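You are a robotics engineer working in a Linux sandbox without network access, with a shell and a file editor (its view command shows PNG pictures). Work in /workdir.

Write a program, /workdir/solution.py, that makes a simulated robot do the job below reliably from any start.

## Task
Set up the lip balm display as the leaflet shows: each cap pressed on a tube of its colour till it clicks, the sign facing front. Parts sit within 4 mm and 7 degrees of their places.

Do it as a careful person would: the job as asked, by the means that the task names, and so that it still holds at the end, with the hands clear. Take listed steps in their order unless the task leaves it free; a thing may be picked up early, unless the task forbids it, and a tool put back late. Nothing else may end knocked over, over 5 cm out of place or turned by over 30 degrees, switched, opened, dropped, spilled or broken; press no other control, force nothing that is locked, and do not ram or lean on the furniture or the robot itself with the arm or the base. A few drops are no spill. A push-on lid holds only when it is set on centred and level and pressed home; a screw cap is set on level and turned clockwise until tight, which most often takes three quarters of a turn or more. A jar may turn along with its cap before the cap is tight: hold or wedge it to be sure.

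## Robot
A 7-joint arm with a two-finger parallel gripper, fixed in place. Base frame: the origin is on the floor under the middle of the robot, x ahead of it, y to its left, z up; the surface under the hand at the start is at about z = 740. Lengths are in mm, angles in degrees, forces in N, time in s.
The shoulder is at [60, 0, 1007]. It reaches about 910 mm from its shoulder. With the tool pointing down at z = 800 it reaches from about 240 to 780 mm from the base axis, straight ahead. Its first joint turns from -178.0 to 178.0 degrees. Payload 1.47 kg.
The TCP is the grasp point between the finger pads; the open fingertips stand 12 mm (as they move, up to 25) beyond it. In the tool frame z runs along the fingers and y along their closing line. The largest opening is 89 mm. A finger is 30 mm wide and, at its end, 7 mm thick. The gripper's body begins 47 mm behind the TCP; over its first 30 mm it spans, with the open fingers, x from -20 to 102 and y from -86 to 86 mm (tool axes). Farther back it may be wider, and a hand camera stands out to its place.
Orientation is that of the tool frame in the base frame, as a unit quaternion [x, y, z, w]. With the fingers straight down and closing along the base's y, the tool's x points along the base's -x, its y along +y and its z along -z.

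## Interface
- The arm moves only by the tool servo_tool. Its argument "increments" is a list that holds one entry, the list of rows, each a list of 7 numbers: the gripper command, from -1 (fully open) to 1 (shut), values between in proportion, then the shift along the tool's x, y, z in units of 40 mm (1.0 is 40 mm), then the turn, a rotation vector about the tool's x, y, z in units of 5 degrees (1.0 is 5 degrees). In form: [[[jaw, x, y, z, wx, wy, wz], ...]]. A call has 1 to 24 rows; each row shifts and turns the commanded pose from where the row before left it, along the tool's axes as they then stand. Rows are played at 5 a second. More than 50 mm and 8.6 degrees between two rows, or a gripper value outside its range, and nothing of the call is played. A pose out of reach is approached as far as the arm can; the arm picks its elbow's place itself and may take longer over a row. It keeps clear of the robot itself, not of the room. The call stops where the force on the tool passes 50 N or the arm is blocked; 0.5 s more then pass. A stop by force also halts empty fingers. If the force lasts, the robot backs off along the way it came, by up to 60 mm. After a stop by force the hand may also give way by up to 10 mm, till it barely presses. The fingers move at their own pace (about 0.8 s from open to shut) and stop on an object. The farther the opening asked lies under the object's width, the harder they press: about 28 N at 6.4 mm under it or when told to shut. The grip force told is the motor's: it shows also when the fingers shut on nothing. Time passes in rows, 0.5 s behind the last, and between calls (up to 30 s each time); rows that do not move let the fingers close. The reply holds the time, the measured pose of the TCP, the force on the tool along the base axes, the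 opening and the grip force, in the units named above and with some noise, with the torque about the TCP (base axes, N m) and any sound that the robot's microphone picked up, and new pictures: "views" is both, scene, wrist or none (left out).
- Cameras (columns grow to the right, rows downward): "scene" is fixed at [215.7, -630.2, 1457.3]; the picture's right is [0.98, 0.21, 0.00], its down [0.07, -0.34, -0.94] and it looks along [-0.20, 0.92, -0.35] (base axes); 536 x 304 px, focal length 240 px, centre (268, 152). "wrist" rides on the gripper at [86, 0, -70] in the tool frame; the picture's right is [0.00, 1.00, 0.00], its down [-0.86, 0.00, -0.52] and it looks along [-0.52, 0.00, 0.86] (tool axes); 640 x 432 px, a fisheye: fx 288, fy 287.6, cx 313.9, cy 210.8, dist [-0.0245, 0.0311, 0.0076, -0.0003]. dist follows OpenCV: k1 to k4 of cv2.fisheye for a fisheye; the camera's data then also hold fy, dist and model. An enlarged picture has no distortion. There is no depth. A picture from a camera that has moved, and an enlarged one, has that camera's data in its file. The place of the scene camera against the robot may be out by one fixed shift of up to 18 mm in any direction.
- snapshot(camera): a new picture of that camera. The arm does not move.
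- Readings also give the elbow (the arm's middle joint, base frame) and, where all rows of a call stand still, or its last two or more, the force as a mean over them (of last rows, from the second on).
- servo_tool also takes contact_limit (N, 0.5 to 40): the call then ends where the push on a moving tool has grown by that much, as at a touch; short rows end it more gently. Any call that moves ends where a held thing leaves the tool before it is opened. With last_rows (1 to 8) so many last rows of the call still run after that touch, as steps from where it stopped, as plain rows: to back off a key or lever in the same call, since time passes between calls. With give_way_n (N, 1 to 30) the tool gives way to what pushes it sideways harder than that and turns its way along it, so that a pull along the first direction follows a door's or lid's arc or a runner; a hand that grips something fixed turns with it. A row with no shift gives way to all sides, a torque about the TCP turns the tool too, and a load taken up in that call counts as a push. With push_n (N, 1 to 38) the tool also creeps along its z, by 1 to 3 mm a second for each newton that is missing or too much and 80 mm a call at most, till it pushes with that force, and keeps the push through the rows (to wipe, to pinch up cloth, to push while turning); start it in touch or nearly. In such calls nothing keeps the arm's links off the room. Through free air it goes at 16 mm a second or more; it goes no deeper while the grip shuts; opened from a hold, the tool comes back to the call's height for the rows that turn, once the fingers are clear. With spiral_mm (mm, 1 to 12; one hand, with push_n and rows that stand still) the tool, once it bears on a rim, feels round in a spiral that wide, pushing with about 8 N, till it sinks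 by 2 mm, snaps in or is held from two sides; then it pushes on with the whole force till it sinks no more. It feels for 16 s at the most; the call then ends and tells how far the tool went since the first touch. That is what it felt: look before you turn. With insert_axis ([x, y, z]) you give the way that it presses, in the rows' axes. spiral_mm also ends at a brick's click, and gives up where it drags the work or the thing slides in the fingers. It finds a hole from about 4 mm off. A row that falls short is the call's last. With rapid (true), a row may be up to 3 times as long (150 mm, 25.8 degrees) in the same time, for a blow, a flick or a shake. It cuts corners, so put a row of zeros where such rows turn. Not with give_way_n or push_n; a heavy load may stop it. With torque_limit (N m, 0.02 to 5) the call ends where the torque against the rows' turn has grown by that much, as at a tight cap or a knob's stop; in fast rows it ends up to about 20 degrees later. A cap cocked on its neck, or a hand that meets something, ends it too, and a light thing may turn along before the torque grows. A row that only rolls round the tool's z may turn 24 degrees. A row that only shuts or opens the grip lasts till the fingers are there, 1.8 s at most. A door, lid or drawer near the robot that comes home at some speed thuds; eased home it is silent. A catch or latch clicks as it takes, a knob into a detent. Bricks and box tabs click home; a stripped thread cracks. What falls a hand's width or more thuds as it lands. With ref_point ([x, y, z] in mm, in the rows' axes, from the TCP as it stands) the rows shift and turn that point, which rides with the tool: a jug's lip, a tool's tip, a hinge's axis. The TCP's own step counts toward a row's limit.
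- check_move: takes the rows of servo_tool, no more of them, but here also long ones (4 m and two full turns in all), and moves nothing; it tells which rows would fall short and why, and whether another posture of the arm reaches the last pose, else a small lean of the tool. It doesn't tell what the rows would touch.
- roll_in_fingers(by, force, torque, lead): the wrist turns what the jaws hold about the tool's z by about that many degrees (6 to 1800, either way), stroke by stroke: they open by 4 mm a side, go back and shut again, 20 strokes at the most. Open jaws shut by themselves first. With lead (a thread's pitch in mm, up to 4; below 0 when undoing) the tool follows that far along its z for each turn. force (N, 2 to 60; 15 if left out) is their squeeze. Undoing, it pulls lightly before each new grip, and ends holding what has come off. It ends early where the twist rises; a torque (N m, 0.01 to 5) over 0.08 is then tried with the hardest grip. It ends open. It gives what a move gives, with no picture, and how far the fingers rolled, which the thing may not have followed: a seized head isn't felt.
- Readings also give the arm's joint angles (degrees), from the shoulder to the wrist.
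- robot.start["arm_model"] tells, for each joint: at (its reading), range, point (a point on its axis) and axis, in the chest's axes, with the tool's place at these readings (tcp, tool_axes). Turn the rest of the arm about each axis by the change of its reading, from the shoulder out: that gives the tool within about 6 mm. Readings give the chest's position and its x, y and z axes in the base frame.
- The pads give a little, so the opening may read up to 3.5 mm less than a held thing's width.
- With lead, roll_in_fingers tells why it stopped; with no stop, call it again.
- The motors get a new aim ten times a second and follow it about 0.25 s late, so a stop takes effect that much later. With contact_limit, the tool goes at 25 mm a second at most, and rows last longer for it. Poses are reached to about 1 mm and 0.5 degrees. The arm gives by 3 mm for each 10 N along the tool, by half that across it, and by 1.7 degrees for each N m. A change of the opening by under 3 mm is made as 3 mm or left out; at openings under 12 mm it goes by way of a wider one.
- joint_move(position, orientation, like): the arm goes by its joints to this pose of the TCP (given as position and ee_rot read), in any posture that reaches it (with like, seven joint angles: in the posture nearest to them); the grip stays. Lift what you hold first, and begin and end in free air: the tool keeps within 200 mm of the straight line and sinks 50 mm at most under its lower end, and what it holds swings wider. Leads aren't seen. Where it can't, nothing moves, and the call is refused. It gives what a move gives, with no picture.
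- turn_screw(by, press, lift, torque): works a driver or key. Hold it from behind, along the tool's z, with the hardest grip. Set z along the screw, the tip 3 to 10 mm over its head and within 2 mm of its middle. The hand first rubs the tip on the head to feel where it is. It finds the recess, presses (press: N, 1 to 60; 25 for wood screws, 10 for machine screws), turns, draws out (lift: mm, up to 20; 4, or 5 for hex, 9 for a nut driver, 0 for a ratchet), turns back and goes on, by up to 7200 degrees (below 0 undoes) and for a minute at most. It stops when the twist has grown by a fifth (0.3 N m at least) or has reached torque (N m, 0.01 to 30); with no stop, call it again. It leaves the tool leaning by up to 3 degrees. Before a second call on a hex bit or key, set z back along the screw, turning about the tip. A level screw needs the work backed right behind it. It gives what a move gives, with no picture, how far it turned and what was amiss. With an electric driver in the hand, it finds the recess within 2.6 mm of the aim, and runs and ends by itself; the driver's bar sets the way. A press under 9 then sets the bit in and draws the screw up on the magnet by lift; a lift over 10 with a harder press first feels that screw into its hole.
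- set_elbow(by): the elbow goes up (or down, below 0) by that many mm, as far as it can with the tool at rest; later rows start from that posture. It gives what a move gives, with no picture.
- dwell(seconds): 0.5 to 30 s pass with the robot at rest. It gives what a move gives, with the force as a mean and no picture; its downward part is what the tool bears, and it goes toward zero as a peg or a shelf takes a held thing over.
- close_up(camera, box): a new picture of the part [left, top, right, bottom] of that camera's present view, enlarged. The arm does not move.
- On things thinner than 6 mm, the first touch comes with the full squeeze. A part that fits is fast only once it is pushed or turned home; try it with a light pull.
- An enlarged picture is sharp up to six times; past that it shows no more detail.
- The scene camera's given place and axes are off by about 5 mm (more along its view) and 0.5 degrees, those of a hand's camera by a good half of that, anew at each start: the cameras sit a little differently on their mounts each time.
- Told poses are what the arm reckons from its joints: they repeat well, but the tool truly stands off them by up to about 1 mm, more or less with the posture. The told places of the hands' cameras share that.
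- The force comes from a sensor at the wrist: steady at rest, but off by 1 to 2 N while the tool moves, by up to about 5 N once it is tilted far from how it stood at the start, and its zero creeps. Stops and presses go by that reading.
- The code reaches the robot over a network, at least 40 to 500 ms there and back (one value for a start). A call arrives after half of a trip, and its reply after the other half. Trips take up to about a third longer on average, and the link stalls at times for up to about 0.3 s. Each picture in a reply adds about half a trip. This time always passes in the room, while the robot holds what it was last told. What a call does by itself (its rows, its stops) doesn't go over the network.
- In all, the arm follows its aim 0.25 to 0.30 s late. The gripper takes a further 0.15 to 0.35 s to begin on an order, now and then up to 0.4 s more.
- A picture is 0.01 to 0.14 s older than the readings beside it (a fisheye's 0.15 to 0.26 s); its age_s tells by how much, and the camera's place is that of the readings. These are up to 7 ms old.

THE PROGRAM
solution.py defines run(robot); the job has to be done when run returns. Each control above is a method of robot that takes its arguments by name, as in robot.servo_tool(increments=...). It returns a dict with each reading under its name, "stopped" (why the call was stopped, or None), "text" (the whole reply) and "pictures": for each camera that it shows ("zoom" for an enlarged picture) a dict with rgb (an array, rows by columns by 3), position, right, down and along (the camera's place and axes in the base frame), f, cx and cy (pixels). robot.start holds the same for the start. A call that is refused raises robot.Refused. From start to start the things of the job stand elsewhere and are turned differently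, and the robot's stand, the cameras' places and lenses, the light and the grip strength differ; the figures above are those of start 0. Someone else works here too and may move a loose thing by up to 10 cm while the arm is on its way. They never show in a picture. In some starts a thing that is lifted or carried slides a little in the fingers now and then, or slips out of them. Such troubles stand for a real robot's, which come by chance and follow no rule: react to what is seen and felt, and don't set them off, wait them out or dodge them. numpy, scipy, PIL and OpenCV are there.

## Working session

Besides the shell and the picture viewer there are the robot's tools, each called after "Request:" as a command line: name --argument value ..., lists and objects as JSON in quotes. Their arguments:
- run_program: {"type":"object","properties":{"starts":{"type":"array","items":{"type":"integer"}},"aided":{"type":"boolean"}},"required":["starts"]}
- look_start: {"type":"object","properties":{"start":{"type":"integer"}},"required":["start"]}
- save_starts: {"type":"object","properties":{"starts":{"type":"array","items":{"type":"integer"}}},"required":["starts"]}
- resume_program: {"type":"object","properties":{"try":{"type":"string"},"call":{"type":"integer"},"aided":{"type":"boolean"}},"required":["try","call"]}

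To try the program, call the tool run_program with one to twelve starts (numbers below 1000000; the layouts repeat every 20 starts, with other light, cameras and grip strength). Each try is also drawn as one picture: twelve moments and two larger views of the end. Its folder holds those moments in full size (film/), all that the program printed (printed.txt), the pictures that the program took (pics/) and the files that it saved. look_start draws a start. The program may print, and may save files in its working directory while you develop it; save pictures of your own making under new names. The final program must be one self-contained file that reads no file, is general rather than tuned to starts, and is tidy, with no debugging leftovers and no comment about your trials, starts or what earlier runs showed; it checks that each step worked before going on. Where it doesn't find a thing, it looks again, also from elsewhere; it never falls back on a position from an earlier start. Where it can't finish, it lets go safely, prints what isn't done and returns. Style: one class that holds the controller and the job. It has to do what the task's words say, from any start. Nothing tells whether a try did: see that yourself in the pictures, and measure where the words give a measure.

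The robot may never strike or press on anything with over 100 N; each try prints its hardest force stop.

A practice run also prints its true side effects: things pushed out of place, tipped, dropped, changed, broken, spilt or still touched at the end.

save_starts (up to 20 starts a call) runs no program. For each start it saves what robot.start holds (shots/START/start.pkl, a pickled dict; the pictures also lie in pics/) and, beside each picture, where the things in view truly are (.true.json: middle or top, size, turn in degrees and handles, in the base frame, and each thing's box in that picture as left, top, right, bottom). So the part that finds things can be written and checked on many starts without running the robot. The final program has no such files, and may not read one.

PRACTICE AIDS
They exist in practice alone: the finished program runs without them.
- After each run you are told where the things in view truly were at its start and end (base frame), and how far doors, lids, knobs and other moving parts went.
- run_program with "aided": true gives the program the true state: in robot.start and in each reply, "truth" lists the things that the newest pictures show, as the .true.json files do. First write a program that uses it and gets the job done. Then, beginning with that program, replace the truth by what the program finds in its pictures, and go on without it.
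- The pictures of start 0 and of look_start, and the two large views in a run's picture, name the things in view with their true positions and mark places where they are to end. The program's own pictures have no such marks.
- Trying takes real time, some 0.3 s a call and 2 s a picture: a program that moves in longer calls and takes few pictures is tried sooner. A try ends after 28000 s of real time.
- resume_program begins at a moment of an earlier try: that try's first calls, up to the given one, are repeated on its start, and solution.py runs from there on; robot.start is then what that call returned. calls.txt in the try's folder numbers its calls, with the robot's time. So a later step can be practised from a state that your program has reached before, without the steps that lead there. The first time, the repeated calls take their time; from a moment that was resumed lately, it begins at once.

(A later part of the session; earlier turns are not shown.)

```bash
cd /workdir && ls && wc -l src/*.py && cat src/10_head.py src/20_shapes.py
```

```text
build.sh
build_drop.sh
dev
log.txt
pics
runs
shots
solution.py
src
start0
  137 src/10_head.py
  199 src/20_shapes.py
  262 src/30_vision.py
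  133 src/40_plan.py
  740 src/50_job.py
 1471 total
"""Sets up the lip balm display in the order of its leaflet.

Parts are found by fitting their outlines to close-ups of the wrist camera, whose mount is first
calibrated on the stand. Each part is measured again in the fingers, in the same picture as the
place that it goes to, and is then set in by touch.

Poses are 4 x 4 matrices, lengths mm, angles degrees. A part's frame lies in the middle of its foot
with z along its height. Stand and sign face their -y; a post's slot opens to its +x.
"""
from functools import lru_cache
from types import SimpleNamespace

import cv2
import numpy as np
from scipy.optimize import least_squares
from scipy.spatial.transform import Rotation

# The kit
TABLE = 740.0
COLUMNS = {"mint": -45.0, "rose": 0.0, "honey": 45.0}   # the stand's x, as the leaflet shows
ROWS = {"back": (1.8, 52.0), "front": (-45.3, 30.0)}    # the stand's y, and the step's height
STEP_Y = -23.0
TUBE_HOLE, TUBE_DEPTH = 8.7, 20.0
POST_X, POST_Y, POST_HOLE, POST_DEPTH = 68.1, 49.9, 7.35, 30.0
SHOULDER_OF_TUBE = 49.0
SLOT_DEPTH = 47.0
SIZE = {"stand": (176.0, 140.0, 52.0), "tube": (15.3, 15.3, 62.5), "cap": (16.1, 16.1, 18.0),
        "post": (14.0, 14.0, 125.0), "sign": (132.0, 3.0, 70.0),
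        "block": (144.0, 90.0, 20.0), "board": (144.0, 90.0, 8.0), "rack": (150.0, 68.0, 18.0)}
HOLDERS = {"tube": "block", "cap": "board", "post": "rack", "sign": "rack"}
HOLDER_COLOURS = {"block": "blue", "board": "wood", "rack": "wood"}
RESTS = {"tube": ("blue", 5, 16), "cap": ("wood", 8, 0),   # in its holder: (its colour, foot's height, hidden)
         "post": ("wood", 4, 16), "sign": ("wood", 6, 13)}
GROUNDS = [("table", 0, 0), ("wood", 8, 0), ("blue", 20, 0), ("wood", 18, 0), ("brown", 30, 0), ("brown", 52, 0)]
SINKS = {"tube": TUBE_DEPTH, "cap": SIZE["tube"][2] - SHOULDER_OF_TUBE, "post": POST_DEPTH, "sign": SLOT_DEPTH}
PATCHES = {"tube": (None, 5, 45, 24), "cap": (None, 5, 45, 24),   # (colour, least and most size, radius)
           "post": ("wood", 18, 150, 80), "sign": ("green", 22, 110, 60)}
SLOPES = (-48, -34, -17, 17, 34, 48)   # at which a fallen part is looked for, leaning on something
KIT_RADIUS = 500.0   # round the stand
TURNS = {"tube": 15, "cap": 15, "post": 90, "sign": 180}   # steps of yaw at which it can be gripped
GRIPS = {"tube": (45, 15), "cap": (11, 19.5), "post": (108, 13), "sign": (59, 13)}   # (its z, the tool's z)
RIGHTING_GRIPS = {   # of a lying part: (the hand's yaw from its z, the hand's pitch, its z at the fingertips)
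    "tube": ((0, -10, 40), (0, -25, 34), (180, 62, 32), (180, 48, 34)), "cap": ((0, -10, 17.5), (180, 62, 1)),
    "post": ((0, -10, 100), (0, -25, 95), (0, 10, 100), (180, 62, 90), (180, 45, 90), (180, 25, 95))}
WIDTHS = {"tube": 15.2, "cap": 17.1, "post": 14.1, "sign": 2.8}   # as the jaws read them

# The robot
SHOULDER = np.array([60.0, 0.0, 1007.0])
ARM_LENGTH, ARM_FOLDED = 642.0, 200.0   # shoulder to wrist
WRIST_BEHIND, WRIST_ASIDE = 246.8, 76.0   # from the TCP
WRIST_ROLL = 140.0
HIGH = 1090.0   # of the TCP, over the leaflet
FINGERTIP, FINGER_HALF = 25.0, 15.5   # beyond the TCP at small openings; half a finger's width
FULL_OPENING, OPEN = 89.0, 25.0
GIVE = 0.6   # mm per N, of arm and fingers
STATIONS = ((0, 330, 30), (22, 300, 14), (-22, 330, 30), (-15, 300, 14), (20, 380, 40),   # of the hand, to look round:
            (50, 330, 28), (-50, 330, 28))                                                # (azimuth, radius, pitch)
ATTEMPTS = 6
UP = np.array([0.0, 0.0, 1.0])


# ---------------------------------------------------------------- poses

def wrap(angle):
    return (angle + 180.0) % 360.0 - 180.0


def heading(vector):
    return np.degrees(np.arctan2(vector[1], vector[0]))


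def along(angle):
    return np.array([np.cos(np.radians(angle)), np.sin(np.radians(angle)), 0.0])


def unit(vector):
    return vector / np.maximum(np.linalg.norm(vector, axis=-1, keepdims=True), 1e-9)


def pose(shift=(0, 0, 0), turn=(0, 0, 0)):
    """A pose from a shift and a rotation vector."""
    matrix = np.eye(4)
    matrix[:3, :3] = Rotation.from_rotvec(np.radians(turn)).as_matrix()
    matrix[:3, 3] = shift
    return matrix


def upright(point, yaw=0.0):
    return pose(point, (0, 0, yaw))


def hand_pose(point, yaw, pitch=0.0):
    """Fingers down, the camera's side toward yaw; pitch raises that side."""
    return upright(point, yaw) @ pose(turn=(180, 0, 0)) @ pose(turn=(0, pitch, 0))


def hand_yaw(hand):
    return heading(hand[:3, 1]) + 90.0


def inverse(matrix):
    return np.linalg.inv(matrix)


def apply(matrix, points):
    return np.asarray(points, float) @ matrix[:3, :3].T + matrix[:3, 3]


def shifted(matrix, shift):
    return pose(shift) @ matrix


def raised(matrix, height):
    return shifted(matrix, height * UP)


def turn_of(matrix):
    return np.degrees(Rotation.from_matrix(matrix[:3, :3]).as_rotvec())


def lean_of(matrix):
    return np.degrees(np.arccos(np.clip(matrix[2, 2], -1, 1)))


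def gap(a, b):
    """The level distance between two poses."""
    return np.linalg.norm(a[:2, 3] - b[:2, 3])


def grid(*axes):
    return np.stack(np.meshgrid(*axes, indexing="ij"), -1).reshape(-1, len(axes))


def span(half, step):
    count = int(np.ceil(half / step))
    return np.arange(-count, count + 1) * step


# ---------------------------------------------------------------- shapes of the parts

def ring(centre, radius, count):
    """Points, tangents and outward normals of a level circle."""
    out = np.array([along(a) for a in np.arange(count) * 360.0 / count])
    return np.asarray(centre) + radius * out, np.cross(UP, out), out


def segment(a, b, count):
    a, b = np.asarray(a, float), np.asarray(b, float)
    return a + np.outer((np.arange(count) + 0.5) / count, b - a), np.tile(unit(b - a), (count, 1))


def polyline(corners, spacing):
    return [segment(a, b, max(3, int(np.linalg.norm(np.subtract(a, b)) / spacing)))
            for a, b in zip(corners, corners[1:])]


def round_edges(rings, sides, eye):
    """Visible edges of a turned part; rings are (radius, z, faces), faces being 'side',
    'top' (all round, seen from above), 'foot' (from below) or 'far' (the half turned away)."""
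    edges = []
    for radius, z, faces in rings:
        points, tangents, out = ring((0, 0, z), radius, 36)
        near = ((eye - points) * out).sum(1) > 0
        seen = (("side" in faces) & near | ("far" in faces and eye[2] > z) & ~near
                | ("top" in faces and eye[2] > z) | ("foot" in faces and eye[2] < z))
        edges.append((points[seen], tangents[seen]))
    distance = np.hypot(*eye[:2])
    for radius, low, high, count in sides:
        if distance > radius and distance > 0.1 * abs(eye[2]):
            for side in (-1, 1):
                foot = radius * along(heading(eye) + side * np.degrees(np.arccos(radius / distance)))
                edges.append(segment(foot + low * UP, foot + high * UP, count))
    return edges


def box_edges(low, high, eye, counts):
    """Visible edges of a box, with counts points on those along x, y and z."""
    limits, edges = np.array([low, high], float), []
    for axis in range(3):
        others = [(axis + 1) % 3, (axis + 2) % 3]
        for sides in ((0, 0), (0, 1), (1, 0), (1, 1)):
            ends = limits.copy()
            ends[:, others] = limits[sides, others]
            if ((eye - ends[0])[others] * (2 * np.array(sides) - 1) > 0).any():
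                edges.append(segment(ends[0], ends[1], counts[axis]))
    return edges


def stand_edges(eye):
    edges = [ring((x, y, z), TUBE_HOLE, 20)[:2] for x in COLUMNS.values() for y, z in ROWS.values()]
    (wide, deep, top), low = np.array(SIZE["stand"]) / (2, 2, 1), ROWS["front"][1]
    square = POST_HOLE * np.array([(-1, -1, 0), (1, -1, 0), (1, 1, 0), (-1, 1, 0), (-1, -1, 0)])
    for side in (-1, 1):
        edges += polyline(square + (side * POST_X, POST_Y, top), 2.4)
        if side * eye[0] < wide:
            edges += polyline([(side * wide, STEP_Y, top), (side * wide, deep, top)], 5)
            edges += polyline([(side * wide, -deep, low), (side * wide, -45, low)], 5)
    if eye[1] < deep:
        edges += polyline([(-wide, deep, top), (wide, deep, top)], 5)
    if eye[1] > -deep:
        edges += polyline([(-wide, -deep, low), (wide, -deep, low)], 5)
    return edges


def post_edges(eye):
    half, top, lip, back = 6.82, SIZE["post"][2] - 0.2, 2.2, 1.0
    edges = [(points, tangents) for points, tangents in box_edges((-half, -half, 0), (half, half, top), eye, (10, 10, 14))
             if points[0, 2] < top or eye[2] <= top]
    if eye[2] > top:
        corners = [(back, lip), (half, lip), (half, half), (-half, half)]
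        corners += [(x, -y) for x, y in corners[::-1]] + corners[:1]
        edges += polyline([(x, y, top) for x, y in corners], 1.3)
    if eye[0] > half:
        edges += [segment((half, y, top - SLOT_DEPTH), (half, y, top), 8) for y in (-lip, lip)]
    return edges


def outline(kind, eye):
    """Points and tangents of the edges that show from eye, all in the part's frame."""
    wide, deep, top = np.array(SIZE[kind]) / (2, 2, 1)
    if kind == "tube":
        edges = round_edges([(7.4, 0.3, "side foot"), (wide, 8.5, "side"), (6.75, SHOULDER_OF_TUBE, "side"),
                             (6.0, top, "top")], [(wide, 9, 47, 14), (6.75, 52, 61, 5)], eye)
    elif kind == "cap":
        edges = round_edges([(wide, 0, "side foot"), (wide - 0.1, top - 0.7, "far" if eye[2] > top else "side")],
                            [(wide, 1, top - 2, 8)], eye)
    elif kind == "post":
        edges = post_edges(eye)
    elif kind == "sign":
        edges = box_edges((-wide, -deep, 0), (wide, deep, top), eye, (24, 5, 14) if abs(eye[1]) > 30 else (12, 14, 5))
    elif kind == "stand":
        edges = stand_edges(eye)
    else:
        edges = box_edges((-wide, -deep, 0), (wide, deep, top), eye, (16, 12, 2))
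    return np.vstack([e[0] for e in edges]), np.vstack([e[1] for e in edges])


def skin(kind, colour, eye):
    """The colour of the part's faces that show from eye, and points on them, in its frame."""
    wide, deep, top = np.array(SIZE[kind]) / (2, 2, 1)
    if kind == "stand":
        columns = [-82, -58, -22, 22, 58, 82]
        return "brown", np.vstack([grid(columns, [-12, 25, 63], [top]), grid(columns, [-58], [ROWS["front"][1]])])
    if kind in HOLDERS.values():
        return colour, grid(np.linspace(8 - wide, wide - 8, 7), np.linspace(6 - deep, deep - 6, 3), [top])
    if kind == "sign" and abs(eye[1]) > 30:
        return "green" if eye[1] < 0 else "wood", grid(span(55, 22), [0], [20, 40, 62])
    if kind == "sign":
        return "wood", grid(span(55, 11), [0], [top])
    flank = np.array([0.85 * wide * along(heading(eye) + a) for a in (-50, -15, 15, 50)])
    if kind == "post":
        return "wood", np.vstack([flank + z * UP for z in (30, 50, 70, 90, 110)])
    faces = [ring((0, 0, top), 0.55 * wide, 8)[0]] if eye[2] > top else []
    if np.hypot(*eye[:2]) > 0.35 * abs(eye[2] - top) or not faces:
        faces += [flank + z * UP for z in ((24, 34, 44) if kind == "tube" else (4, 9, 14))]
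    return colour, np.vstack(faces)


def fingertip(opening):
    return FINGERTIP - 13.0 * (opening / FULL_OPENING) ** 3


def finger_boxes(opening):
    """The boxes (low, high) of the fingers and their links in the tool frame."""
    half, reach, boxes = opening / 2, fingertip(opening), []
    for x, inner, outer, near, far in ((15.5, 0.0, 7.5, -45, 0), (11, 7, 14, -50, -18), (18, 0, 28, -72, -40)):
        boxes += [((-x, half + inner, reach + near), (x, half + outer, reach + far)),
                  ((-x, -half - outer, reach + near), (x, -half - inner, reach + far))]
    return boxes + [((-40, -56, -150), (40, 56, -47))]


def box_of(part, place=None):
    """The part's box: (pose, low, high)."""
    wide, deep, top = np.array(SIZE[part.kind]) / (2, 2, 1)
    return part.pose if place is None else place, np.array([-wide, -deep, 0]), np.array([wide, deep, top])


def corners_of(box):
    return apply(box[0], grid(*zip(box[1], box[2])))


def distance(points, box):
    local = apply(inverse(box[0]), points)
    return np.linalg.norm(local - np.clip(local, box[1], box[2]), axis=-1)


def behind(points, boxes, eye):
    """Which points the boxes hide from the eye."""
    blocked = np.zeros(len(points), bool)
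    for place, low, high in boxes:
        start = apply(inverse(place), eye)
        rays = (apply(inverse(place), points) - start)[:, None]
        crossings = (np.array([low, high]) - start) / np.where(abs(rays) < 1e-9, 1e-9, rays)
        enters, leaves = crossings.min(1).max(1), crossings.max(1).min(1)
        blocked |= (enters < leaves) & (enters < 0.97) & (leaves > 0)
    return blocked


def levels_at(points, boxes):
    """How high over the table these upright boxes reach at the points, or right beside them."""
    flat = points * (1, 1, 0) + (TABLE + 1) * UP
    return np.max([(distance(flat, box) < 5) * box[2][2] for box in boxes], 0)


def middle_of(part, place=None):
    return apply(part.pose if place is None else place, (0, 0, SIZE[part.kind][2] / 2))


def standing(part):
    return lean_of(part.pose) < 30


def lying(part):
    return 30 <= lean_of(part.pose) < 150


def laid(kind, slope=0.0):
    """From a level frame on the ground under a lying part's middle, x along the part, to the part's frame."""
    wide, _, top = SIZE[kind]
    height = (wide * np.cos(np.radians(slope)) + top * abs(np.sin(np.radians(slope)))) / 2
    return pose((0, 0, height), (0, 90 - slope, 0)) @ pose((0, 0, -top / 2))


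def end_for_end(part):
    return part.pose @ pose((0, 0, SIZE[part.kind][2]), (180, 0, 0))


def axis_of(part, place=None):
    """Points along the part's axis, from its foot to its top."""
    return apply(part.pose if place is None else place, grid([0], [0], np.linspace(0, SIZE[part.kind][2], 12)))


def ground_under(part):
    """The point under the part's middle, at the level on which it rests."""
    sunk = SIZE[part.kind][0] / 2 * np.sin(np.radians(lean_of(part.pose))) * lying(part)
    return np.array([*middle_of(part)[:2], axis_of(part)[:, 2].min() - sunk])
```

```bash
cd /workdir && cat src/50_job.py
```

```text
# ---------------------------------------------------------------- the controller and the job

def new_part(kind, colour=None, place=None, sunk=0):
    """sunk is how much of its foot is hidden in a hole, quality how well it fitted the picture,
    at_home whether it was found in its holder."""
    return SimpleNamespace(kind=kind, colour=colour, pose=place, sunk=sunk, quality=0.0, at_home=False)


def alike(a, b):
    return (a.kind, a.colour) == (b.kind, b.colour)


def ways_to_rest(kind, fallen, may_lean):
    """(ground, tilts, play) for each way in which a part may be found."""
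    flat = (4, 4, 0.01, 0.01, 0.01, 6)
    if kind == "sign":
        return [(RESTS[kind], [pose(turn=(lean, 0, 0)) for lean in (-8, -4, 4, 8)], (4, 4, 0.01, 1.5, 1.5, 6))]
    if not fallen:
        return [(ground, [pose()], flat) for ground in dict.fromkeys([RESTS[kind]] + GROUNDS[:1 if kind == "post" else None])]
    leaning = [(GROUNDS[0], [laid(kind, slope) for slope in SLOPES], (4, 4, 1.5, 6, 6, 6))]
    return [(ground, [laid(kind)], flat) for ground in GROUNDS] + leaning * (may_lean and kind != "cap")


def leaflet_steps():
    """The steps in their order; a step's seat is its part's place in the stand's frame."""
    steps = []
    for row, (y, level) in ROWS.items():
        for kind, z in (("tube", level - TUBE_DEPTH), ("cap", level - TUBE_DEPTH + SHOULDER_OF_TUBE)):
            steps += [(f"{colour} {kind} of the {row} row", kind, colour, upright((x, y, z)))
                      for colour, x in COLUMNS.items()]
    foot = SIZE["stand"][2] - POST_DEPTH
    steps += [("left post", "post", None, upright((-POST_X, POST_Y, foot))),
              ("right post", "post", None, upright((POST_X, POST_Y, foot), 180)),
              ("sign", "sign", None, upright((0, POST_Y, foot + SIZE["post"][2] - SLOT_DEPTH)))]
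    return [SimpleNamespace(name=name, kind=kind, colour=colour, seat=seat, done=False)
            for name, kind, colour, seat in steps]


class DisplayJob:
    """A step that goes wrong raises RuntimeError, and is tried again after a new look round."""

    def __init__(self, robot):
        self.robot = robot
        self.steps = leaflet_steps()
        self.stand = new_part("stand")
        self.loose, self.holders = [], {}
        self.held = self.grip = None   # the part in the fingers, and how it was taken
        self.mishaps = []   # the points of the table where parts were lost or set down
        self.heard = ""
        self.read(robot.start)
        self.aim, self.jaws = self.hand, self.opening
        self.mount, self.white = np.eye(4), None
        self.lens = self.overview()

    # ------------------------------------------------------------ the arm

    def read(self, reply):
        self.hand = pose(reply["position"])
        self.hand[:3, :3] = Rotation.from_quat(reply["ee_rot"]).as_matrix()
        self.opening, self.joints = reply["gripper_width"], reply["joint angles"]
        self.heard += str(reply.get("heard") or "")

    def play(self, aims, **options):
        """Takes the tool through these poses; tells why it was stopped on the way, if it was."""
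        for first in range(0, len(aims), 24):
            rows, start = [], self.aim
            for aim in aims[first:first + 24]:
                change, self.aim = inverse(self.aim) @ aim, aim
                rows.append([1 - 2 * min(self.jaws / FULL_OPENING, 1), *change[:3, 3] / 40, *turn_of(change) / 5])
            reply = self.robot.servo_tool(increments=[np.array(rows).tolist()], **options)
            self.read(reply)
            lag = inverse(self.aim) @ self.hand
            if "on the row's line" in (reply["stopped"] or ""):
                way = unit((self.aim - start)[:3, 3])
                self.aim = shifted(self.aim, way * (way @ (self.hand - self.aim)[:3, 3]))
            elif reply["stopped"] or "push_n" in options:
                self.aim = self.hand
            elif "contact_limit" in options:
                pass
            elif np.linalg.norm(lag[:3, 3]) > 2:
                self.aim = self.hand
            else:
                self.aim = self.aim @ pose(0.3 * lag[:3, 3], 0.3 * turn_of(lag))
            if reply["stopped"]:
                return reply["stopped"]
        return ""

    def path(self, goal, step):
        """Poses from the present aim to goal, turning the way round that the wrist allows."""
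        ends = (self.aim, goal)
        rolls = (self.joints[6] + wrap(wrist_roll(self.aim) - self.joints[6]), wrist_roll(goal))
        yaws = [azimuth(end) - roll for end, roll in zip(ends, rolls)]
        start, stop = [np.r_[end[:3, 3], yaw, turn_of(inverse(hand_pose((0, 0, 0), yaw)) @ end)]
                       for end, yaw in zip(ends, yaws)]
        way = stop - start
        count = int(max(np.linalg.norm(way[:3]) / step, (abs(way[3]) + np.linalg.norm(way[4:])) / 7.5)) + 1
        return [within_reach(hand_pose(at[:3], at[3]) @ pose(turn=at[4:]))
                for at in np.linspace(start, stop, count + 1)[1:]]

    def follow(self, aims):
        """Through free air."""
        stop = self.play(aims + aims[-1:])
        if "left the tool" in stop and not self.held:
            self.move(aims[-1])
        elif stop or np.linalg.norm((self.hand - aims[-1])[:3, 3]) > 10:
            raise RuntimeError(f"a move fell short ({stop or 'out of reach'})")

    def move(self, goal, step=35.0):
        self.follow(self.path(goal, step))

    def feel_to(self, goal, step=2.0, limit=5.0):
        """Slowly, up to a touch; tells if there was one."""
        return self.play(self.path(goal, step), contact_limit=limit)

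    def set_jaws(self, opening):
        self.jaws = opening
        self.play([self.aim] * 3)

    def unwind(self):
        """Brings the arm, high over the table, to its plain posture: elbow up, camera outward."""
        self.play(self.path(raised(self.aim, max(HIGH - self.aim[2, 3], 0)), 25))
        bearing = azimuth(self.aim)
        goal = hand_pose((SHOULDER + 380 * along(bearing)) * (1, 1, 0) + HIGH * UP, bearing)
        self.read(self.robot.joint_move(position=goal[:3, 3].tolist(), like=[bearing, 0, 0, 100, 0, 80, 0],
                                        orientation=Rotation.from_matrix(goal[:3, :3]).as_quat().tolist()))
        self.aim = self.hand

    def bulk(self):
        """Points through the hand and its load, in the tool frame."""
        if not self.held:
            return hand_points()
        _, low, high = box_of(self.held)
        load = grid(*[np.linspace(a, b, 2 + int((b - a) / 15)) for a, b in zip(low, high)])
        return np.vstack([hand_points(), apply(self.grip.hold, load)])

    def overhead(self, hand):
        """That pose, raised till the hand and its load pass over everything."""
        tops = [corners_of(box)[:, 2].max() for box in self.obstacles()] + [TABLE + SIZE["post"][2] + 5]
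        return raised(hand, max(max(tops) + 15 - apply(hand, self.bulk())[:, 2].min(), 0))

    def travel(self, goal):
        """Up, across and down; an arm that has become twisted is first unwound."""
        above, start = self.overhead(goal), self.overhead(self.aim)
        if start[2, 3] > self.aim[2, 3] + 1:
            self.play(self.path(start, 25))
        if abs(self.joints[2]) > 30 or abs(self.joints[4]) > 80 or self.joints[5] < 10 or self.hand[2, 3] < start[2, 3] - 10:
            self.unwind()
        self.move(above, 20 if self.held else 35)
        if above[2, 3] > goal[2, 3] + 1:
            self.move(goal, 20)

    def carry(self, goal):
        """Takes the held part to goal gently, and low over what lies on the way."""
        aims, boxes = [self.aim] + self.path(goal, 14), self.obstacles()
        needs = [max(TABLE + 32 - points[:, 2].min(), 0, *[headroom(points, box, 12) for box in boxes])
                 for points in (apply(aim, self.bulk()) for aim in aims)]
        lifts = [max(need - 12 * max(abs(i - j) - 1, 0) for j, need in enumerate(needs)) for i in range(len(aims))]
        self.move(raised(self.aim, lifts[0]), 12)
        self.follow([raised(aim, lift) for aim, lift in zip(aims[1:], lifts[1:])])
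        if lifts[-1] > 1:
            self.move(goal, 8)

    def parts(self):
        return self.loose + [self.seated(step) for step in self.steps if step.done]

    def steps_of_stand(self):
        if self.stand.pose is None:
            return []
        place, low, high = box_of(self.stand)
        return [(place, low, np.array([*high[:2], ROWS["front"][1]])), (place, np.array([low[0], STEP_Y, 0]), high)]

    def terrain(self):
        """The boxes of the stand and the holders."""
        return self.steps_of_stand() + [(place, low + (1.5, 1.5, 0), high - (1.5, 1.5, 0))
                                        for place, low, high in map(box_of, self.holders.values())]

    def obstacles(self, but=None):
        """The boxes of all that stands on the table, but for the parts at that pose."""
        return self.terrain() + [box_of(part) for part in self.parts() if but is None or gap(part.pose, but) > 8]

    # ------------------------------------------------------------ the camera

    def screens(self):
        """The boxes of what may block the camera's view."""
        held = [box_of(self.held, self.hand @ self.grip.hold)] if self.held else []
        return self.steps_of_stand() + [box_of(part) for part in self.parts()] + held

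    def overview(self):
        picture = self.robot.snapshot(camera="wrist")["pictures"]["wrist"]
        white = table_colour(picture["rgb"]) if self.white is None else self.white
        return make_view(picture, self.mount, white, self.hand, self.opening, self.screens())

    def close_up(self, points, margin):
        """An enlarged picture of these points, with a margin (mm) round them."""
        points = np.atleast_2d(points)
        camera = self.hand @ inverse(self.lens.hand) @ self.lens.told @ self.mount
        pixels = project(self.lens, points, camera)
        pads = self.lens.focal[0] * np.arctan(margin / np.linalg.norm(points - camera[:3, 3], axis=1))[:, None]
        low, high = (pixels - pads).min(0), (pixels + pads).max(0)
        size = np.array(self.lens.image.shape[1::-1])
        half = min(max((high - low).max() / 2, 45), 200)
        middle = np.clip((low + high) / 2, half, size - half)
        box = np.r_[middle - half, middle + half].astype(int).tolist()
        picture = self.robot.close_up(camera="wrist", box=box)["pictures"]["zoom"]
        return make_view(picture, self.mount, self.white, self.hand, self.opening, self.screens())

    def viewpoint(self, point, yaw, distance, pitch):
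        """The hand's pose that has the point in the middle of the picture."""
        hand = hand_pose((0, 0, 0), yaw, pitch)
        eye = hand @ inverse(self.lens.hand) @ self.lens.told
        return shifted(hand, point - apply(eye, (0, 0, distance)))

    def cover(self, part, hand):
        """How much of the part the stand hides from the camera, with the hand there."""
        eye = (hand @ inverse(self.lens.hand) @ self.lens.told)[:3, 3]
        return behind(corners_of(box_of(part)), self.steps_of_stand(), eye).mean()

    def look_from(self, part, point, *sides):
        """Takes the camera to where it looks down at that point of the part from about one of these headings."""
        hands = [(abs(turn) / 20, self.overhead(self.viewpoint(point, side + turn + back, 250, pitch)))
                 for side in sides for turn in span(60, 20) for back, pitch in ((0, 0), (0, 30), (180, 60))]
        self.travel(min(hands, key=lambda choice: choice[0] + strain(choice[1], []) + 10 * self.cover(part, choice[1]))[1])

    def stations(self, middle, spots=()):
        """Goes to one viewpoint after another round that azimuth, and over the spots, with an overview from each."""
        self.jaws = 0 if self.held else OPEN
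        hands = [hand_pose(SHOULDER + radius * along(middle + turn) + 73 * UP, middle + turn, pitch)
                 for turn, radius, pitch in STATIONS]
        hands[2:2] = [self.overhead(within_reach(self.viewpoint(spot, azimuth(pose(spot)) + turn, 340, 15)))
                      for spot in spots for turn in (-100, 0, 100)]
        for hand in hands:
            self.travel(hand)
            yield self.overview()

    # ------------------------------------------------------------ finding things

    def find_stand(self):
        for view in self.stations(azimuth(self.hand if self.stand.pose is None else self.stand.pose)):
            if self.white is None:
                self.white = table_colour(view.rgb)
            for spot in blobs(view, "brown", 60, 220):
                places = [upright((*spot[:2], TABLE), yaw) for yaw in range(0, 360, 6)]
                place, quality = locate(view, self.stand, places, grid(span(48, 4), span(48, 4), [0]), 4,
                                        (10, 10, 0.01, 0.01, 0.01, 5))
                if quality > (0.55 if self.stand.pose is not None and gap(place, self.stand.pose) < 10 else 0.7):
                    self.stand.pose = upright((*place[:2, 3], TABLE), heading(place[:3, 0]))
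                    return
        raise RuntimeError("the stand is not in sight")

    def calibrate_camera(self):
        middle, views = self.stand.pose[:3, 3] + 20 * UP, []
        for roll, distance, pitch in ((-120, 270, 0), (-40, 230, 0), (40, 250, 25), (120, 230, 0)):
            self.travel(self.viewpoint(middle, azimuth(self.stand.pose) - roll, distance, pitch))
            views.append(self.close_up(middle, 115))
        result = calibrate(views, self.stand)
        if result is None:
            raise RuntimeError("the views of the stand don't agree")
        self.mount, self.stand.pose = result

    def seated(self, step):
        return new_part(step.kind, step.colour, self.stand.pose @ step.seat, SINKS[step.kind] * (step.kind != "cap"))

    def missing(self, sort):
        """Whether fewer such parts are known than are still needed."""
        return sum(alike(part, sort) for part in self.loose) < sum(alike(step, sort) and not step.done for step in self.steps)

    def recognise(self, view, sort, spot, radius, step, others, yaws=None, fallen=False):
        """The part of that sort which fits best within radius of the spot, clear of the others. It may rest
        in its holder, on any ground that is there or against something; the spot is 25 mm over its ground."""
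        kind, eye = sort.kind, view.camera[:3, 3]
        if yaws is None and kind == "sign":
            yaws = heading(spot - eye) - 90 + span(76, 4)
        elif yaws is None:
            yaws = range(0, 360, 8 if kind == "post" else 12) if fallen or kind == "post" else [0]
        best, merit = new_part(kind, sort.colour), 0
        for (colour, level, sunk), tilts, play in ways_to_rest(kind, fallen, bool(self.mishaps)):
            middle = eye + (spot - eye) * (TABLE + level + 25 - eye[2]) / (spot[2] - eye[2])
            shifts = grid(span(radius, step), span(radius, step), [0]) + (*middle[:2], 0)
            part, leaning = new_part(kind, sort.colour, sunk=sunk), fallen and len(tilts) > 1
< truncated lines 282-434 >
...()
        if grip is None:
            return None
        self.jaws = grip.opening
        if np.linalg.norm(turn_of(inverse(grip.hand) @ self.aim)) > 20 or gap(grip.hand, self.aim) > 30:
            self.travel(self.overhead(grip.hand))
        self.move(raised(grip.hand, corners_of(box_of(part))[:, 2].max() + 16 - lowest(grip.hand)), 20)
        self.sight(part, 3 if is_sign else 10)
        self.grip = min(grips(part), key=lambda other: np.linalg.norm((other.hand - grip.hand) * (100, 100, 100, 1)))
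        if self.easiest(places(self.grip.hold), self.grip)[0] == np.inf:
            raise RuntimeError(f"the {part.kind} needs another grip")
        self.take(part)
        return places(self.grip.hold)

    def take(self, part):
        """Lowers the fingers round the part, shuts them and lifts it."""
        hand = self.grip.hand
        self.move(raised(hand, self.aim[2, 3] - hand[2, 3] - 8), 10)
        if self.feel_to(hand, 4 if standing(part) else 2):
            if self.hand[2, 3] > hand[2, 3] + 3:
                raise RuntimeError(f"the fingers met something on the way to the {part.kind}")
            self.move(raised(self.aim, 1.5))
        self.set_jaws(0)
        self.held, self.loose = part, [other for other in self.loose if other is not part]
        self.grip.hold = pose((inverse(self.hand) @ hand)[:3, 3] * (1, 0, 1)) @ self.grip.hold
        self.check_hold()
        lift, part.sunk = part.sunk + 8, 0
        self.move(raised(self.aim, lift), 5)

    def release(self):
        """Opens the fingers and draws them up clear of the part."""
        part, self.held = self.held, None
        self.set_jaws(self.grip.opening)
        top = corners_of(box_of(part, self.hand @ self.grip.hold))[:, 2].max()
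        self.move(raised(self.aim, top + 16 - lowest(self.hand)), 8)

    def holding(self):
        return self.held is not None and abs(self.opening - self.grip.width) < min(3, self.grip.width / 2)

    def check_hold(self):
        if not self.holding():
            raise RuntimeError(f"the {self.held.kind} is not in the fingers")

    def measure_hold(self, view):
        """Finds how the part sits in the fingers: much as it was taken, or slid down."""
        self.check_hold()
        place = view.hand @ self.grip.hold
        frame = upright(apply(view.hand, (0, 0, GRIPS[self.held.kind][1])), hand_yaw(view.hand))
        for drops, play in ((np.arange(0, 12, 0.7), 1.0), (np.zeros(1), 0.1)):
            shifts = grid(span(6, 0.5), span(1.4, 0.7), -drops) @ frame[:3, :3].T
            found, quality = locate(view, self.held, [place], shifts, 0.7, (1, 0.5, play, 0.3, 0.3, 0.4), frame, 1)
            if found[2, 3] < place[2, 3] - 2:
                break
        self.grip.hold = inverse(view.hand) @ found
        return quality

    def measure_stand(self, view):
        place, quality = locate(view, self.stand, [self.stand.pose], grid(span(4, 1), span(4, 1), [0]), 1,
                                (2, 2, 0.01, 0.01, 0.01, 0.3), count=1)
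        if quality < 0.4:
            raise RuntimeError("the stand is not where it was")
        self.stand.pose = place

    def measure_seated(self, view, step):
        """The pose of the step's part in the stand, or None if it isn't there."""
        part = self.seated(step)
        place, quality = locate(view, part, [part.pose], grid(span(3, 1), span(3, 1), [0]), 1,
                                (2, 2, 0.01, 0.5, 0.5, 2), count=2)
        return place if quality > (0.75 if part.colour else 0.55) else None

    def aim_at(self, step, seat):
        """Looks at the held part and its seat in one picture; gives the hand's pose that seats it."""
        part = self.held
        rim = seat[:3, 3] + SINKS[part.kind] * UP
        view = self.close_up(np.vstack([corners_of(box_of(part, self.hand @ self.grip.hold)), ring(rim, 25, 8)[0]]), 8)
        self.measure_hold(view)
        if part.kind == "cap":
            tube = self.measure_seated(view, self.steps[self.steps.index(step) - len(COLUMNS)])
            if tube is None:
                raise RuntimeError("the tube is not in its hole")
            target = apply(tube, (0, 0, SIZE["tube"][2] - 3))
        else:
            self.measure_stand(view)
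            target = (self.stand.pose @ step.seat)[:3, 3]
        return shifted(seat, (target - seat[:3, 3]) * (1, 1, 0)) @ inverse(self.grip.hold)

    def find_hole(self, goal, depth):
        """Tries the held part at goal, then at points round it, till it sinks in; tells if it did."""
        self.move(raised(goal, depth + 4), 8)
        for offset in np.vstack([np.zeros(3), ring((0, 0, 0), 0.8, 6)[0], ring((0, 0, 0), 1.6, 10)[0], ring((0, 0, 0), 2.4, 12)[0]]):
            aim = shifted(goal, offset)
            if offset.any():
                self.move(raised(aim, self.hand[2, 3] + 2.5 - aim[2, 3]))
            self.feel_to(raised(aim, -3))
            if self.hand[2, 3] - goal[2, 3] < depth / 2:
                return True
            self.check_hold()
        return False

    def set_in(self, step):
        """Sets the held part into its seat and lets go of it; tells if it was felt to be home."""
        depth = SINKS[step.kind]
        seat = self.easiest(all_turns(step.kind, self.seated(step).pose), self.grip)[1]
        goal = seat @ inverse(self.grip.hold)
        aside = -22 * self.stand.pose[:3, 1] * (step.kind == "sign")   # so that no post shows behind it
        self.carry(shifted(goal, (depth + 20) * UP + aside))
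        for _ in range(2):
            goal = self.aim_at(step, seat)
            if self.find_hole(goal, depth):
                home = abs(self.hand[2, 3] - goal[2, 3]) < 2.5
                self.release()
                return home
            self.move(raised(self.aim, goal[2, 3] + depth + 20 - self.aim[2, 3]), 8)
            self.move(shifted(self.aim, aside))
        raise RuntimeError(f"the {step.kind} won't go in")

    def press_home(self, step, place):
        """Presses the part down with the shut fingertips, a cap till it clicks, and checks its height."""
        top = apply(place, (0, 0, SIZE[step.kind][2]))
        touch = hand_pose(top + FINGERTIP * UP, hand_yaw(self.hand))
        self.move(raised(touch, 16))
        self.set_jaws(0)
        for force in (18, 24, 30) if step.kind == "cap" else (8,):
            self.move(raised(touch, 5 if step.kind == "cap" else 14), 5)
            self.feel_to(raised(touch, -GIVE * force - 3), 1, force)
            if "snap" in self.heard:
                break
        height = self.hand[2, 3] - touch[2, 3]
        self.move(raised(touch, 20), 8)
        self.set_jaws(OPEN)
        if height > 3.5:
            raise RuntimeError(f"the {step.kind} stands {height:.0f} mm too high")

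    def inspect(self, step):
        """The part's pose in its seat, seen from above, or None if it isn't there."""
        return self.measure_seated(self.close_up(corners_of(box_of(self.seated(step))), 15), step)

    def free_spots(self):
        """Some spots of bare table by the stand, those with the most room round them."""
        middle, views = self.stand.pose[:3, 3], []
        for roll in (-80, 80):
            self.travel(self.viewpoint(middle - 60 * along(azimuth(self.stand.pose)), azimuth(self.stand.pose) - roll, 380, 10))
            views.append(self.overview())
        spots = grid(span(260, 15), span(260, 15), [0]) + middle
        room = np.min([distance(spots, box) for box in self.obstacles()], 0)
        chosen = []
        for spot in spots[np.argsort(np.linalg.norm(spots - middle, axis=1) / 4 - np.minimum(room, 80))]:
            if (300 < gap(pose(spot), pose(SHOULDER)) < gap(self.stand.pose, pose(SHOULDER)) + 60
                    and all(np.linalg.norm(spot - other) > 55 for other in chosen)
                    and max(ground_share(view, "table", spot, 20, 30, 40) for view in views) > 0.92):
                chosen.append(spot)
        return chosen[:8]

    def room_at(self, spots, part, posing):
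        """places(hold) for leaving the part at one of the spots, with the hand short of what is behind the stand."""
        outward, boxes = along(azimuth(self.stand.pose)), self.obstacles(part.pose)

        def fits(place, hold):
            beyond = (apply(place @ inverse(hold), hand_points()) - self.stand.pose[:3, 3]) @ outward
            return beyond.max() < 130 and min(distance(axis_of(part, place), box).min() for box in boxes) > 25
        return lambda hold: [place for spot in spots for place in posing(part, hold, spot) if fits(place, hold)]

    def set_down(self, places):
        """Lowers the held part at the easiest of these places till it rests, and lets go."""
        cost, place = self.easiest(places, self.grip)
        if cost == np.inf:
            raise RuntimeError(f"there is no room to set the {self.held.kind} down")
        goal = place @ inverse(self.grip.hold)
        self.travel(self.overhead(goal))
        self.check_hold()
        if not self.feel_to(raised(goal, 6), 5):
            self.feel_to(raised(goal, -4), 1, 3)
        if self.hand[2, 3] > goal[2, 3] + 15:
            raise RuntimeError("something is in the way")
        self.mishaps.append(np.array([*place[:2, 3], TABLE]))
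        self.release()
        return place

    def look_at_ends(self, part):
        """Finds which way round a cap or a post lies."""
        hollows = []
        for end in (0, 1):
            self.look_from(part, apply(part.pose, (0, 0, end * SIZE[part.kind][2])), heading(part.pose[:3, 2]) + 180 * (1 - end))
            hollows.append(hollowness(self.sight(part, 18), part, end))
        if np.argmax(hollows) != (part.kind == "post"):
            part.pose = end_for_end(part)

    def stand_up(self, part):
        """Moves a part to bare table, as far upright as one grip allows."""
        spots = self.free_spots()
        if lying(part) and part.kind != "tube":
            self.look_at_ends(part)
        places = self.pick(part, self.room_at(spots, part, righted_places), self.room_at(spots, part, moved_places))
        if places:
            part.pose = self.set_down(places)
            spot = (*middle_of(part)[:2], TABLE)
            if standing(part):
                part.pose = upright(spot, heading(part.pose[:3, 0]))
            elif lying(part):
                part.pose = upright(spot, heading(part.pose[:3, 2])) @ laid(part.kind)
            self.loose.append(part)

    def fetch(self, step, stray_first):
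        """Takes a part for the step: the nearest of those astray, or of those in their holders."""
        parts = [part for part in self.loose if alike(part, step)]
        if not parts:
            raise RuntimeError(f"no {step.kind} is in sight")
        part = min(parts, key=lambda part: (part.at_home == stray_first, gap(part.pose, pose(SHOULDER))))
        for _ in range(4):
            if standing(part) and self.pick(part, lambda hold: all_turns(step.kind, self.seated(step).pose)):
                return
            if part.kind != "sign":
                self.stand_up(part)
        raise RuntimeError(f"the {step.kind} can't be gripped for its place")

    def look_at_seat(self, step):
        """Goes over the step's seat and tells whether its part is there."""
        point = middle_of(self.seated(step)) + SIZE[step.kind][2] / 2 * UP
        yaws = heading(self.stand.pose[:3, 0]) + np.array([-90, -60, -120, -30, -150])
        hands = [hand_pose(point + 60 * UP, yaw) for yaw in yaws]
        self.travel(self.overhead(next(hand for hand in hands if abs(wrist_roll(hand)) < WRIST_ROLL)))
        return self.inspect(step) is not None

    def put_down(self):
        """Leaves the held part on bare table, or the sign where it came from."""
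        part = self.held
        if part.kind == "sign":
            self.set_down([upright(part.pose[:3, 3], heading(part.pose[:3, 0]))])
        else:
            self.set_down(self.room_at(self.free_spots(), part, moved_places)(self.grip.hold))

    # ------------------------------------------------------------ the job

    def get_clear(self):
        """Rises over everything, with open fingers unless they hold a part."""
        if not self.holding():
            if self.held:
                self.mishaps.append(np.array([*self.hand[:2, 3], TABLE]))
            self.held = None
            self.set_jaws(self.grip.opening if self.grip else OPEN)
        self.play(self.path(self.overhead(self.aim), 10))
        self.unwind()

    def prepare(self, attempt):
        if not attempt:
            self.unwind()
        self.find_stand()
        self.calibrate_camera()
        self.take_stock()

    def do_step(self, step, attempt):
        """On a later attempt it first finds out how things stand; every second time, a part that is
        still held is put down and taken anew."""
        home = False
        if attempt:
            self.find_stand()
        else:
            self.heard = ""
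        if self.held and attempt % 2 == 0:
            self.put_down()
        if self.held or not (attempt and self.look_at_seat(step)):
            if attempt and not self.held:
                self.take_stock()
            if not self.held:
                self.fetch(step, attempt < 3)
            home = self.set_in(step)
        place = self.inspect(step)
        if place is None:
            raise RuntimeError(f"the {step.kind} is not in its place")
        if "snap" not in self.heard if step.kind == "cap" else not home:
            self.press_home(step, place)
        if step.kind == "cap" and "snap" not in self.heard:
            if attempt < 2:
                raise RuntimeError("the cap did not click")
            print(f"{step.name}: it is down as far as it goes, but no click was heard")
        step.done = True

    def persist(self, name, action, *arguments):
        """Tries the action again after each setback; tells whether it came to its end."""
        for attempt in range(ATTEMPTS):
            try:
                if attempt:
                    self.get_clear()
                action(*arguments, attempt)
                return True
            except (RuntimeError, self.robot.Refused) as setback:
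                print(f"{name}: {setback}")
                self.aim = self.hand if isinstance(setback, self.robot.Refused) else self.aim
        return False

    def withdraw(self, attempt):
        if self.held:
            self.put_down()
        self.travel(raised(self.overhead(self.aim), 40))

    def run(self):
        if self.persist("looking round", self.prepare):
            for step in self.steps:
                if not self.persist(step.name, self.do_step, step):
                    break
        self.persist("withdrawing", self.withdraw)
        undone = [step.name for step in self.steps if not step.done]
        print("Not done: " + ", ".join(undone) if undone else "The display is set up.")


def run(robot):
    DisplayJob(robot).run()
```

```bash
cd /workdir && sed -n 278,440p src/50_job.py
```

```text
        for (colour, level, sunk), tilts, play in ways_to_rest(kind, fallen, bool(self.mishaps)):
            middle = eye + (spot - eye) * (TABLE + level + 25 - eye[2]) / (spot[2] - eye[2])
            shifts = grid(span(radius, step), span(radius, step), [0]) + (*middle[:2], 0)
            part, leaning = new_part(kind, sort.colour, sunk=sunk), fallen and len(tilts) > 1
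            part.at_home = (colour, level, sunk) == RESTS[kind] and not fallen
            shifts = shifts[leaning | self.allows(part, shifts, level, others)]
            if not len(shifts) or ground_share(view, colour, middle - (25 - sunk) * UP, 15, radius + 8) < 0.06:
                continue
            places = [upright((0, 0, TABLE + level), yaw) @ tilt for yaw in yaws for tilt in tilts]
            part.pose, part.quality = locate(view, part, places, shifts, step, play)
            share = ground_share(view, colour, ground_under(part) + sunk * UP, 14)
            score = part.quality + 0.3 * share + 0.05 * (part.at_home - leaning)
            if score > merit and (self.leans(part, others) if leaning else self.allows(part, middle_of(part)[None], level, others)[0]):
                best, merit = part, score
            if merit > 1.05:
                break
        return best

    def allows(self, part, points, level, others):
        """Under which of the points the part can rest at that level: clear of the others, and in its holder
        or on the ground there. A post is astray only where one may have been left."""
        flat, holder = points * (1, 1, 0), self.holders.get(HOLDERS[part.kind])
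        possible = np.ones(len(points), bool)
        for other in others:
            possible &= distance(flat + middle_of(other)[2] * UP, box_of(other)) > 6
        if part.at_home:
            return possible & (holder is None or levels_at(points, [box_of(holder)]) > 0)
        if part.kind == "post":
            possible &= np.any([np.linalg.norm(flat - spot * (1, 1, 0), axis=1) < 220 for spot in self.mishaps], 0)
        return possible & (levels_at(points, self.terrain()) == level)

    def leans(self, part, others):
        """Whether the part, with one end on the table, touches something and passes through nothing."""
        nearest = min(distance(axis_of(part), box).min() for box in self.terrain() + [box_of(other) for other in others])
        return 2 < nearest < 13 and abs(ground_under(part)[2] - TABLE) < 5 and lying(part)

    def finds(self, overview, views, sort, fallen, anywhere):
        """What might be parts of that sort at the overview's patches of its colour or in the rack, on the stand
        and by other parts only if anywhere; views gathers the close-ups taken for it."""
        shade, least, most, radius = PATCHES[sort.kind]
        likeliest = self.mishaps[-1] if fallen and self.mishaps else self.stand.pose[:3, 3]
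        spots = sorted(blobs(overview, shade or sort.colour, least, most), key=lambda spot: np.linalg.norm(spot - likeliest))
        if shade and not fallen and "rack" in self.holders:
            spots.insert(0, self.holders["rack"].pose[:3, 3] + 30 * UP)
        tall = [box for box in self.obstacles() if box[2][2] > 25 and sort.colour and not anywhere]
        found = []
        for spot in spots:
            if gap(pose(spot), self.stand.pose) > KIT_RADIUS or any(distance(spot, box) < 8 for box in tall):
                continue
            for _ in range(3):
                if not self.missing(sort):
                    return
                rim = ring(spot, radius + 15, 8)[0]
                if not any(inside(view, rim).all() for view in views):
                    views.append(self.close_up(spot, 115))
                view = next((view for view in views if inside(view, rim).all()), views[-1])
                view.boxes = self.screens()
                part = self.recognise(view, sort, spot, radius, 2.5, self.parts() + found, fallen=fallen)
                if part.quality > 0.5 and not inside(view, corners_of(box_of(part))).all():
                    part = self.look_closer(part, 20, self.parts() + found)[1]
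                if part.quality < 0.5 or not inside(overview, corners_of(box_of(part))).all():
                    break
                found.append(part)
                yield part

    def take_stock(self):
        """Finds the loose parts and their holders, from one viewpoint after another till none is missing. A part
        that is astray or fits poorly counts once it has shown at the same place from two viewpoints."""
        known, self.holders, self.loose, hunches = self.holders, {}, [], []
        sorts = [new_part(kind, colour) for kind in ("tube", "cap") for colour in COLUMNS] + [new_part("post"), new_part("sign")]
        for count, overview in enumerate(self.stations(azimuth(self.stand.pose), self.mishaps[-1:])):
            views, earlier = [], list(hunches)
            for fallen, sort in [(False, sort) for sort in sorts] + [(True, sort) for sort in sorts if count and sort.kind != "sign"]:
                for part in self.finds(overview, views, sort, fallen, count > 0):
                    twins = [other for other in earlier if alike(other, part) and lying(other) == fallen
                             and np.linalg.norm(middle_of(other) - middle_of(part)) < 3 + SIZE[part.kind][2] / 15]
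                    if part.quality > 0.82 and part.at_home or any(part.quality + twin.quality > 1.3 for twin in twins):
                        self.loose.append(max(twins + [part], key=lambda part: part.quality))
                    else:
                        hunches.append(part)
                if not fallen:
                    self.find_holder(overview, HOLDERS[sort.kind], known)
            self.loose = [part for part in self.loose if not part.at_home or self.allows(part, middle_of(part)[None], 0, [])[0]]
            if not any(self.missing(sort) for sort in sorts):
                break
        self.holders = known | self.holders

    def find_holder(self, view, kind, known):
        """Looks for a holder that hasn't been found yet: under its parts, and where it was known to be."""
        seeds = [part for part in self.loose if part.at_home and HOLDERS[part.kind] == kind][:2] + [known.get(kind)]
        holder = new_part(kind, HOLDER_COLOURS[kind])
        for seed in seeds if kind not in self.holders else []:
            if seed is not None:
                view.boxes = self.screens()
                places = [upright((*seed.pose[:2, 3], TABLE), yaw) for yaw in range(0, 180, 5)]
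                holder.pose, quality = locate(view, holder, places, grid(span(68, 4), span(68, 4), [0]), 4,
                                              (10, 10, 0.01, 0.01, 0.01, 5))
                if quality > 0.62:
                    self.holders[kind] = holder
                    return

    def look_closer(self, part, radius, others):
        """A close-up of the part, and the best fit in it within radius."""
        view = self.close_up(corners_of(box_of(part)), radius + 8)
        if lying(part):
            yaws = heading(part.pose[:3, 2]) + grid((0, 180) if part.kind == "tube" else (0,), span(radius, 6)).sum(1)
        else:
            yaws = heading(part.pose[:3, 0]) + {"post": grid(range(0, 360, 90), span(6, 6)).sum(1),
                                                "sign": span(radius / 3, 2)}.get(part.kind, np.zeros(1))
        return view, self.recognise(view, part, ground_under(part) + 25 * UP, radius, 1.5, others, yaws, lying(part))

    def sight(self, part, radius):
        """Looks at a loose part again and puts its pose right; gives the picture."""
        view, found = self.look_closer(part, radius, [other for other in self.parts() if other is not part])
        if found.quality < 0.6:
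            raise RuntimeError(f"the {part.kind} is not where it was")
        part.pose, part.sunk = found.pose, found.sunk
        if part.kind == "cap" and standing(part) and hollowness(view, part, 1) > 0.35:
            part.pose = end_for_end(part)
        return view

    # ------------------------------------------------------------ handling

    def easiest(self, places, grip):
        """(strain, place) of the place where a part, held so, is easiest to set."""
        return min(((strain(place @ inverse(grip.hold), self.obstacles(place), grip.opening), place) for place in places),
                   key=lambda choice: choice[0], default=(np.inf, None))

    def choose_grip(self, part, places):
        """The easiest grip that takes the part and can set it at one of places(hold), or None."""
        boxes, least, best = self.obstacles(part.pose), np.inf, None
        options = [(grip.cost + strain(grip.hand, boxes, grip.opening) + 12 * self.cover(part, grip.hand), grip)
                   for grip in grips(part)]
        for cost, grip in sorted(options, key=lambda option: option[0]):
            if cost >= least or best and TURNS[part.kind] < 90 and not lying(part):
                break
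            cost += self.easiest(places(grip.hold), grip)[0]
            if cost < least:
                least, best = cost, grip
        return best

    def pick(self, part, *choices):
        """Takes the part for the first of the choices (see choose_grip) that it can be gripped for, looking
        at it on the way and again just before the fingers go round it. Gives that choice's places, or None
        if there is no such grip or the part turns out to stand the other way up."""
        def plan():
            return next(((grip, places) for places in choices if (grip := self.choose_grip(part, places))), (None, None))
        self.jaws, was_standing, is_sign = OPEN, standing(part), part.kind == "sign"
        grip, places = plan()
        if grip is None or is_sign:
            self.look_from(part, middle_of(part), *(heading(part.pose[:3, 1]) + np.array([0, 180])))
        else:
            self.travel(self.overhead(grip.hand))
        self.sight(part, 24)
        if standing(part) != was_standing:
            return None
        grip, places = plan()
        if grip is None:
            return None
        self.jaws = grip.opening
        if np.linalg.norm(turn_of(inverse(grip.hand) @ self.aim)) > 20 or gap(grip.hand, self.aim) > 30:
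            self.travel(self.overhead(grip.hand))
        self.move(raised(grip.hand, corners_of(box_of(part))[:, 2].max() + 16 - lowest(grip.hand)), 20)
```

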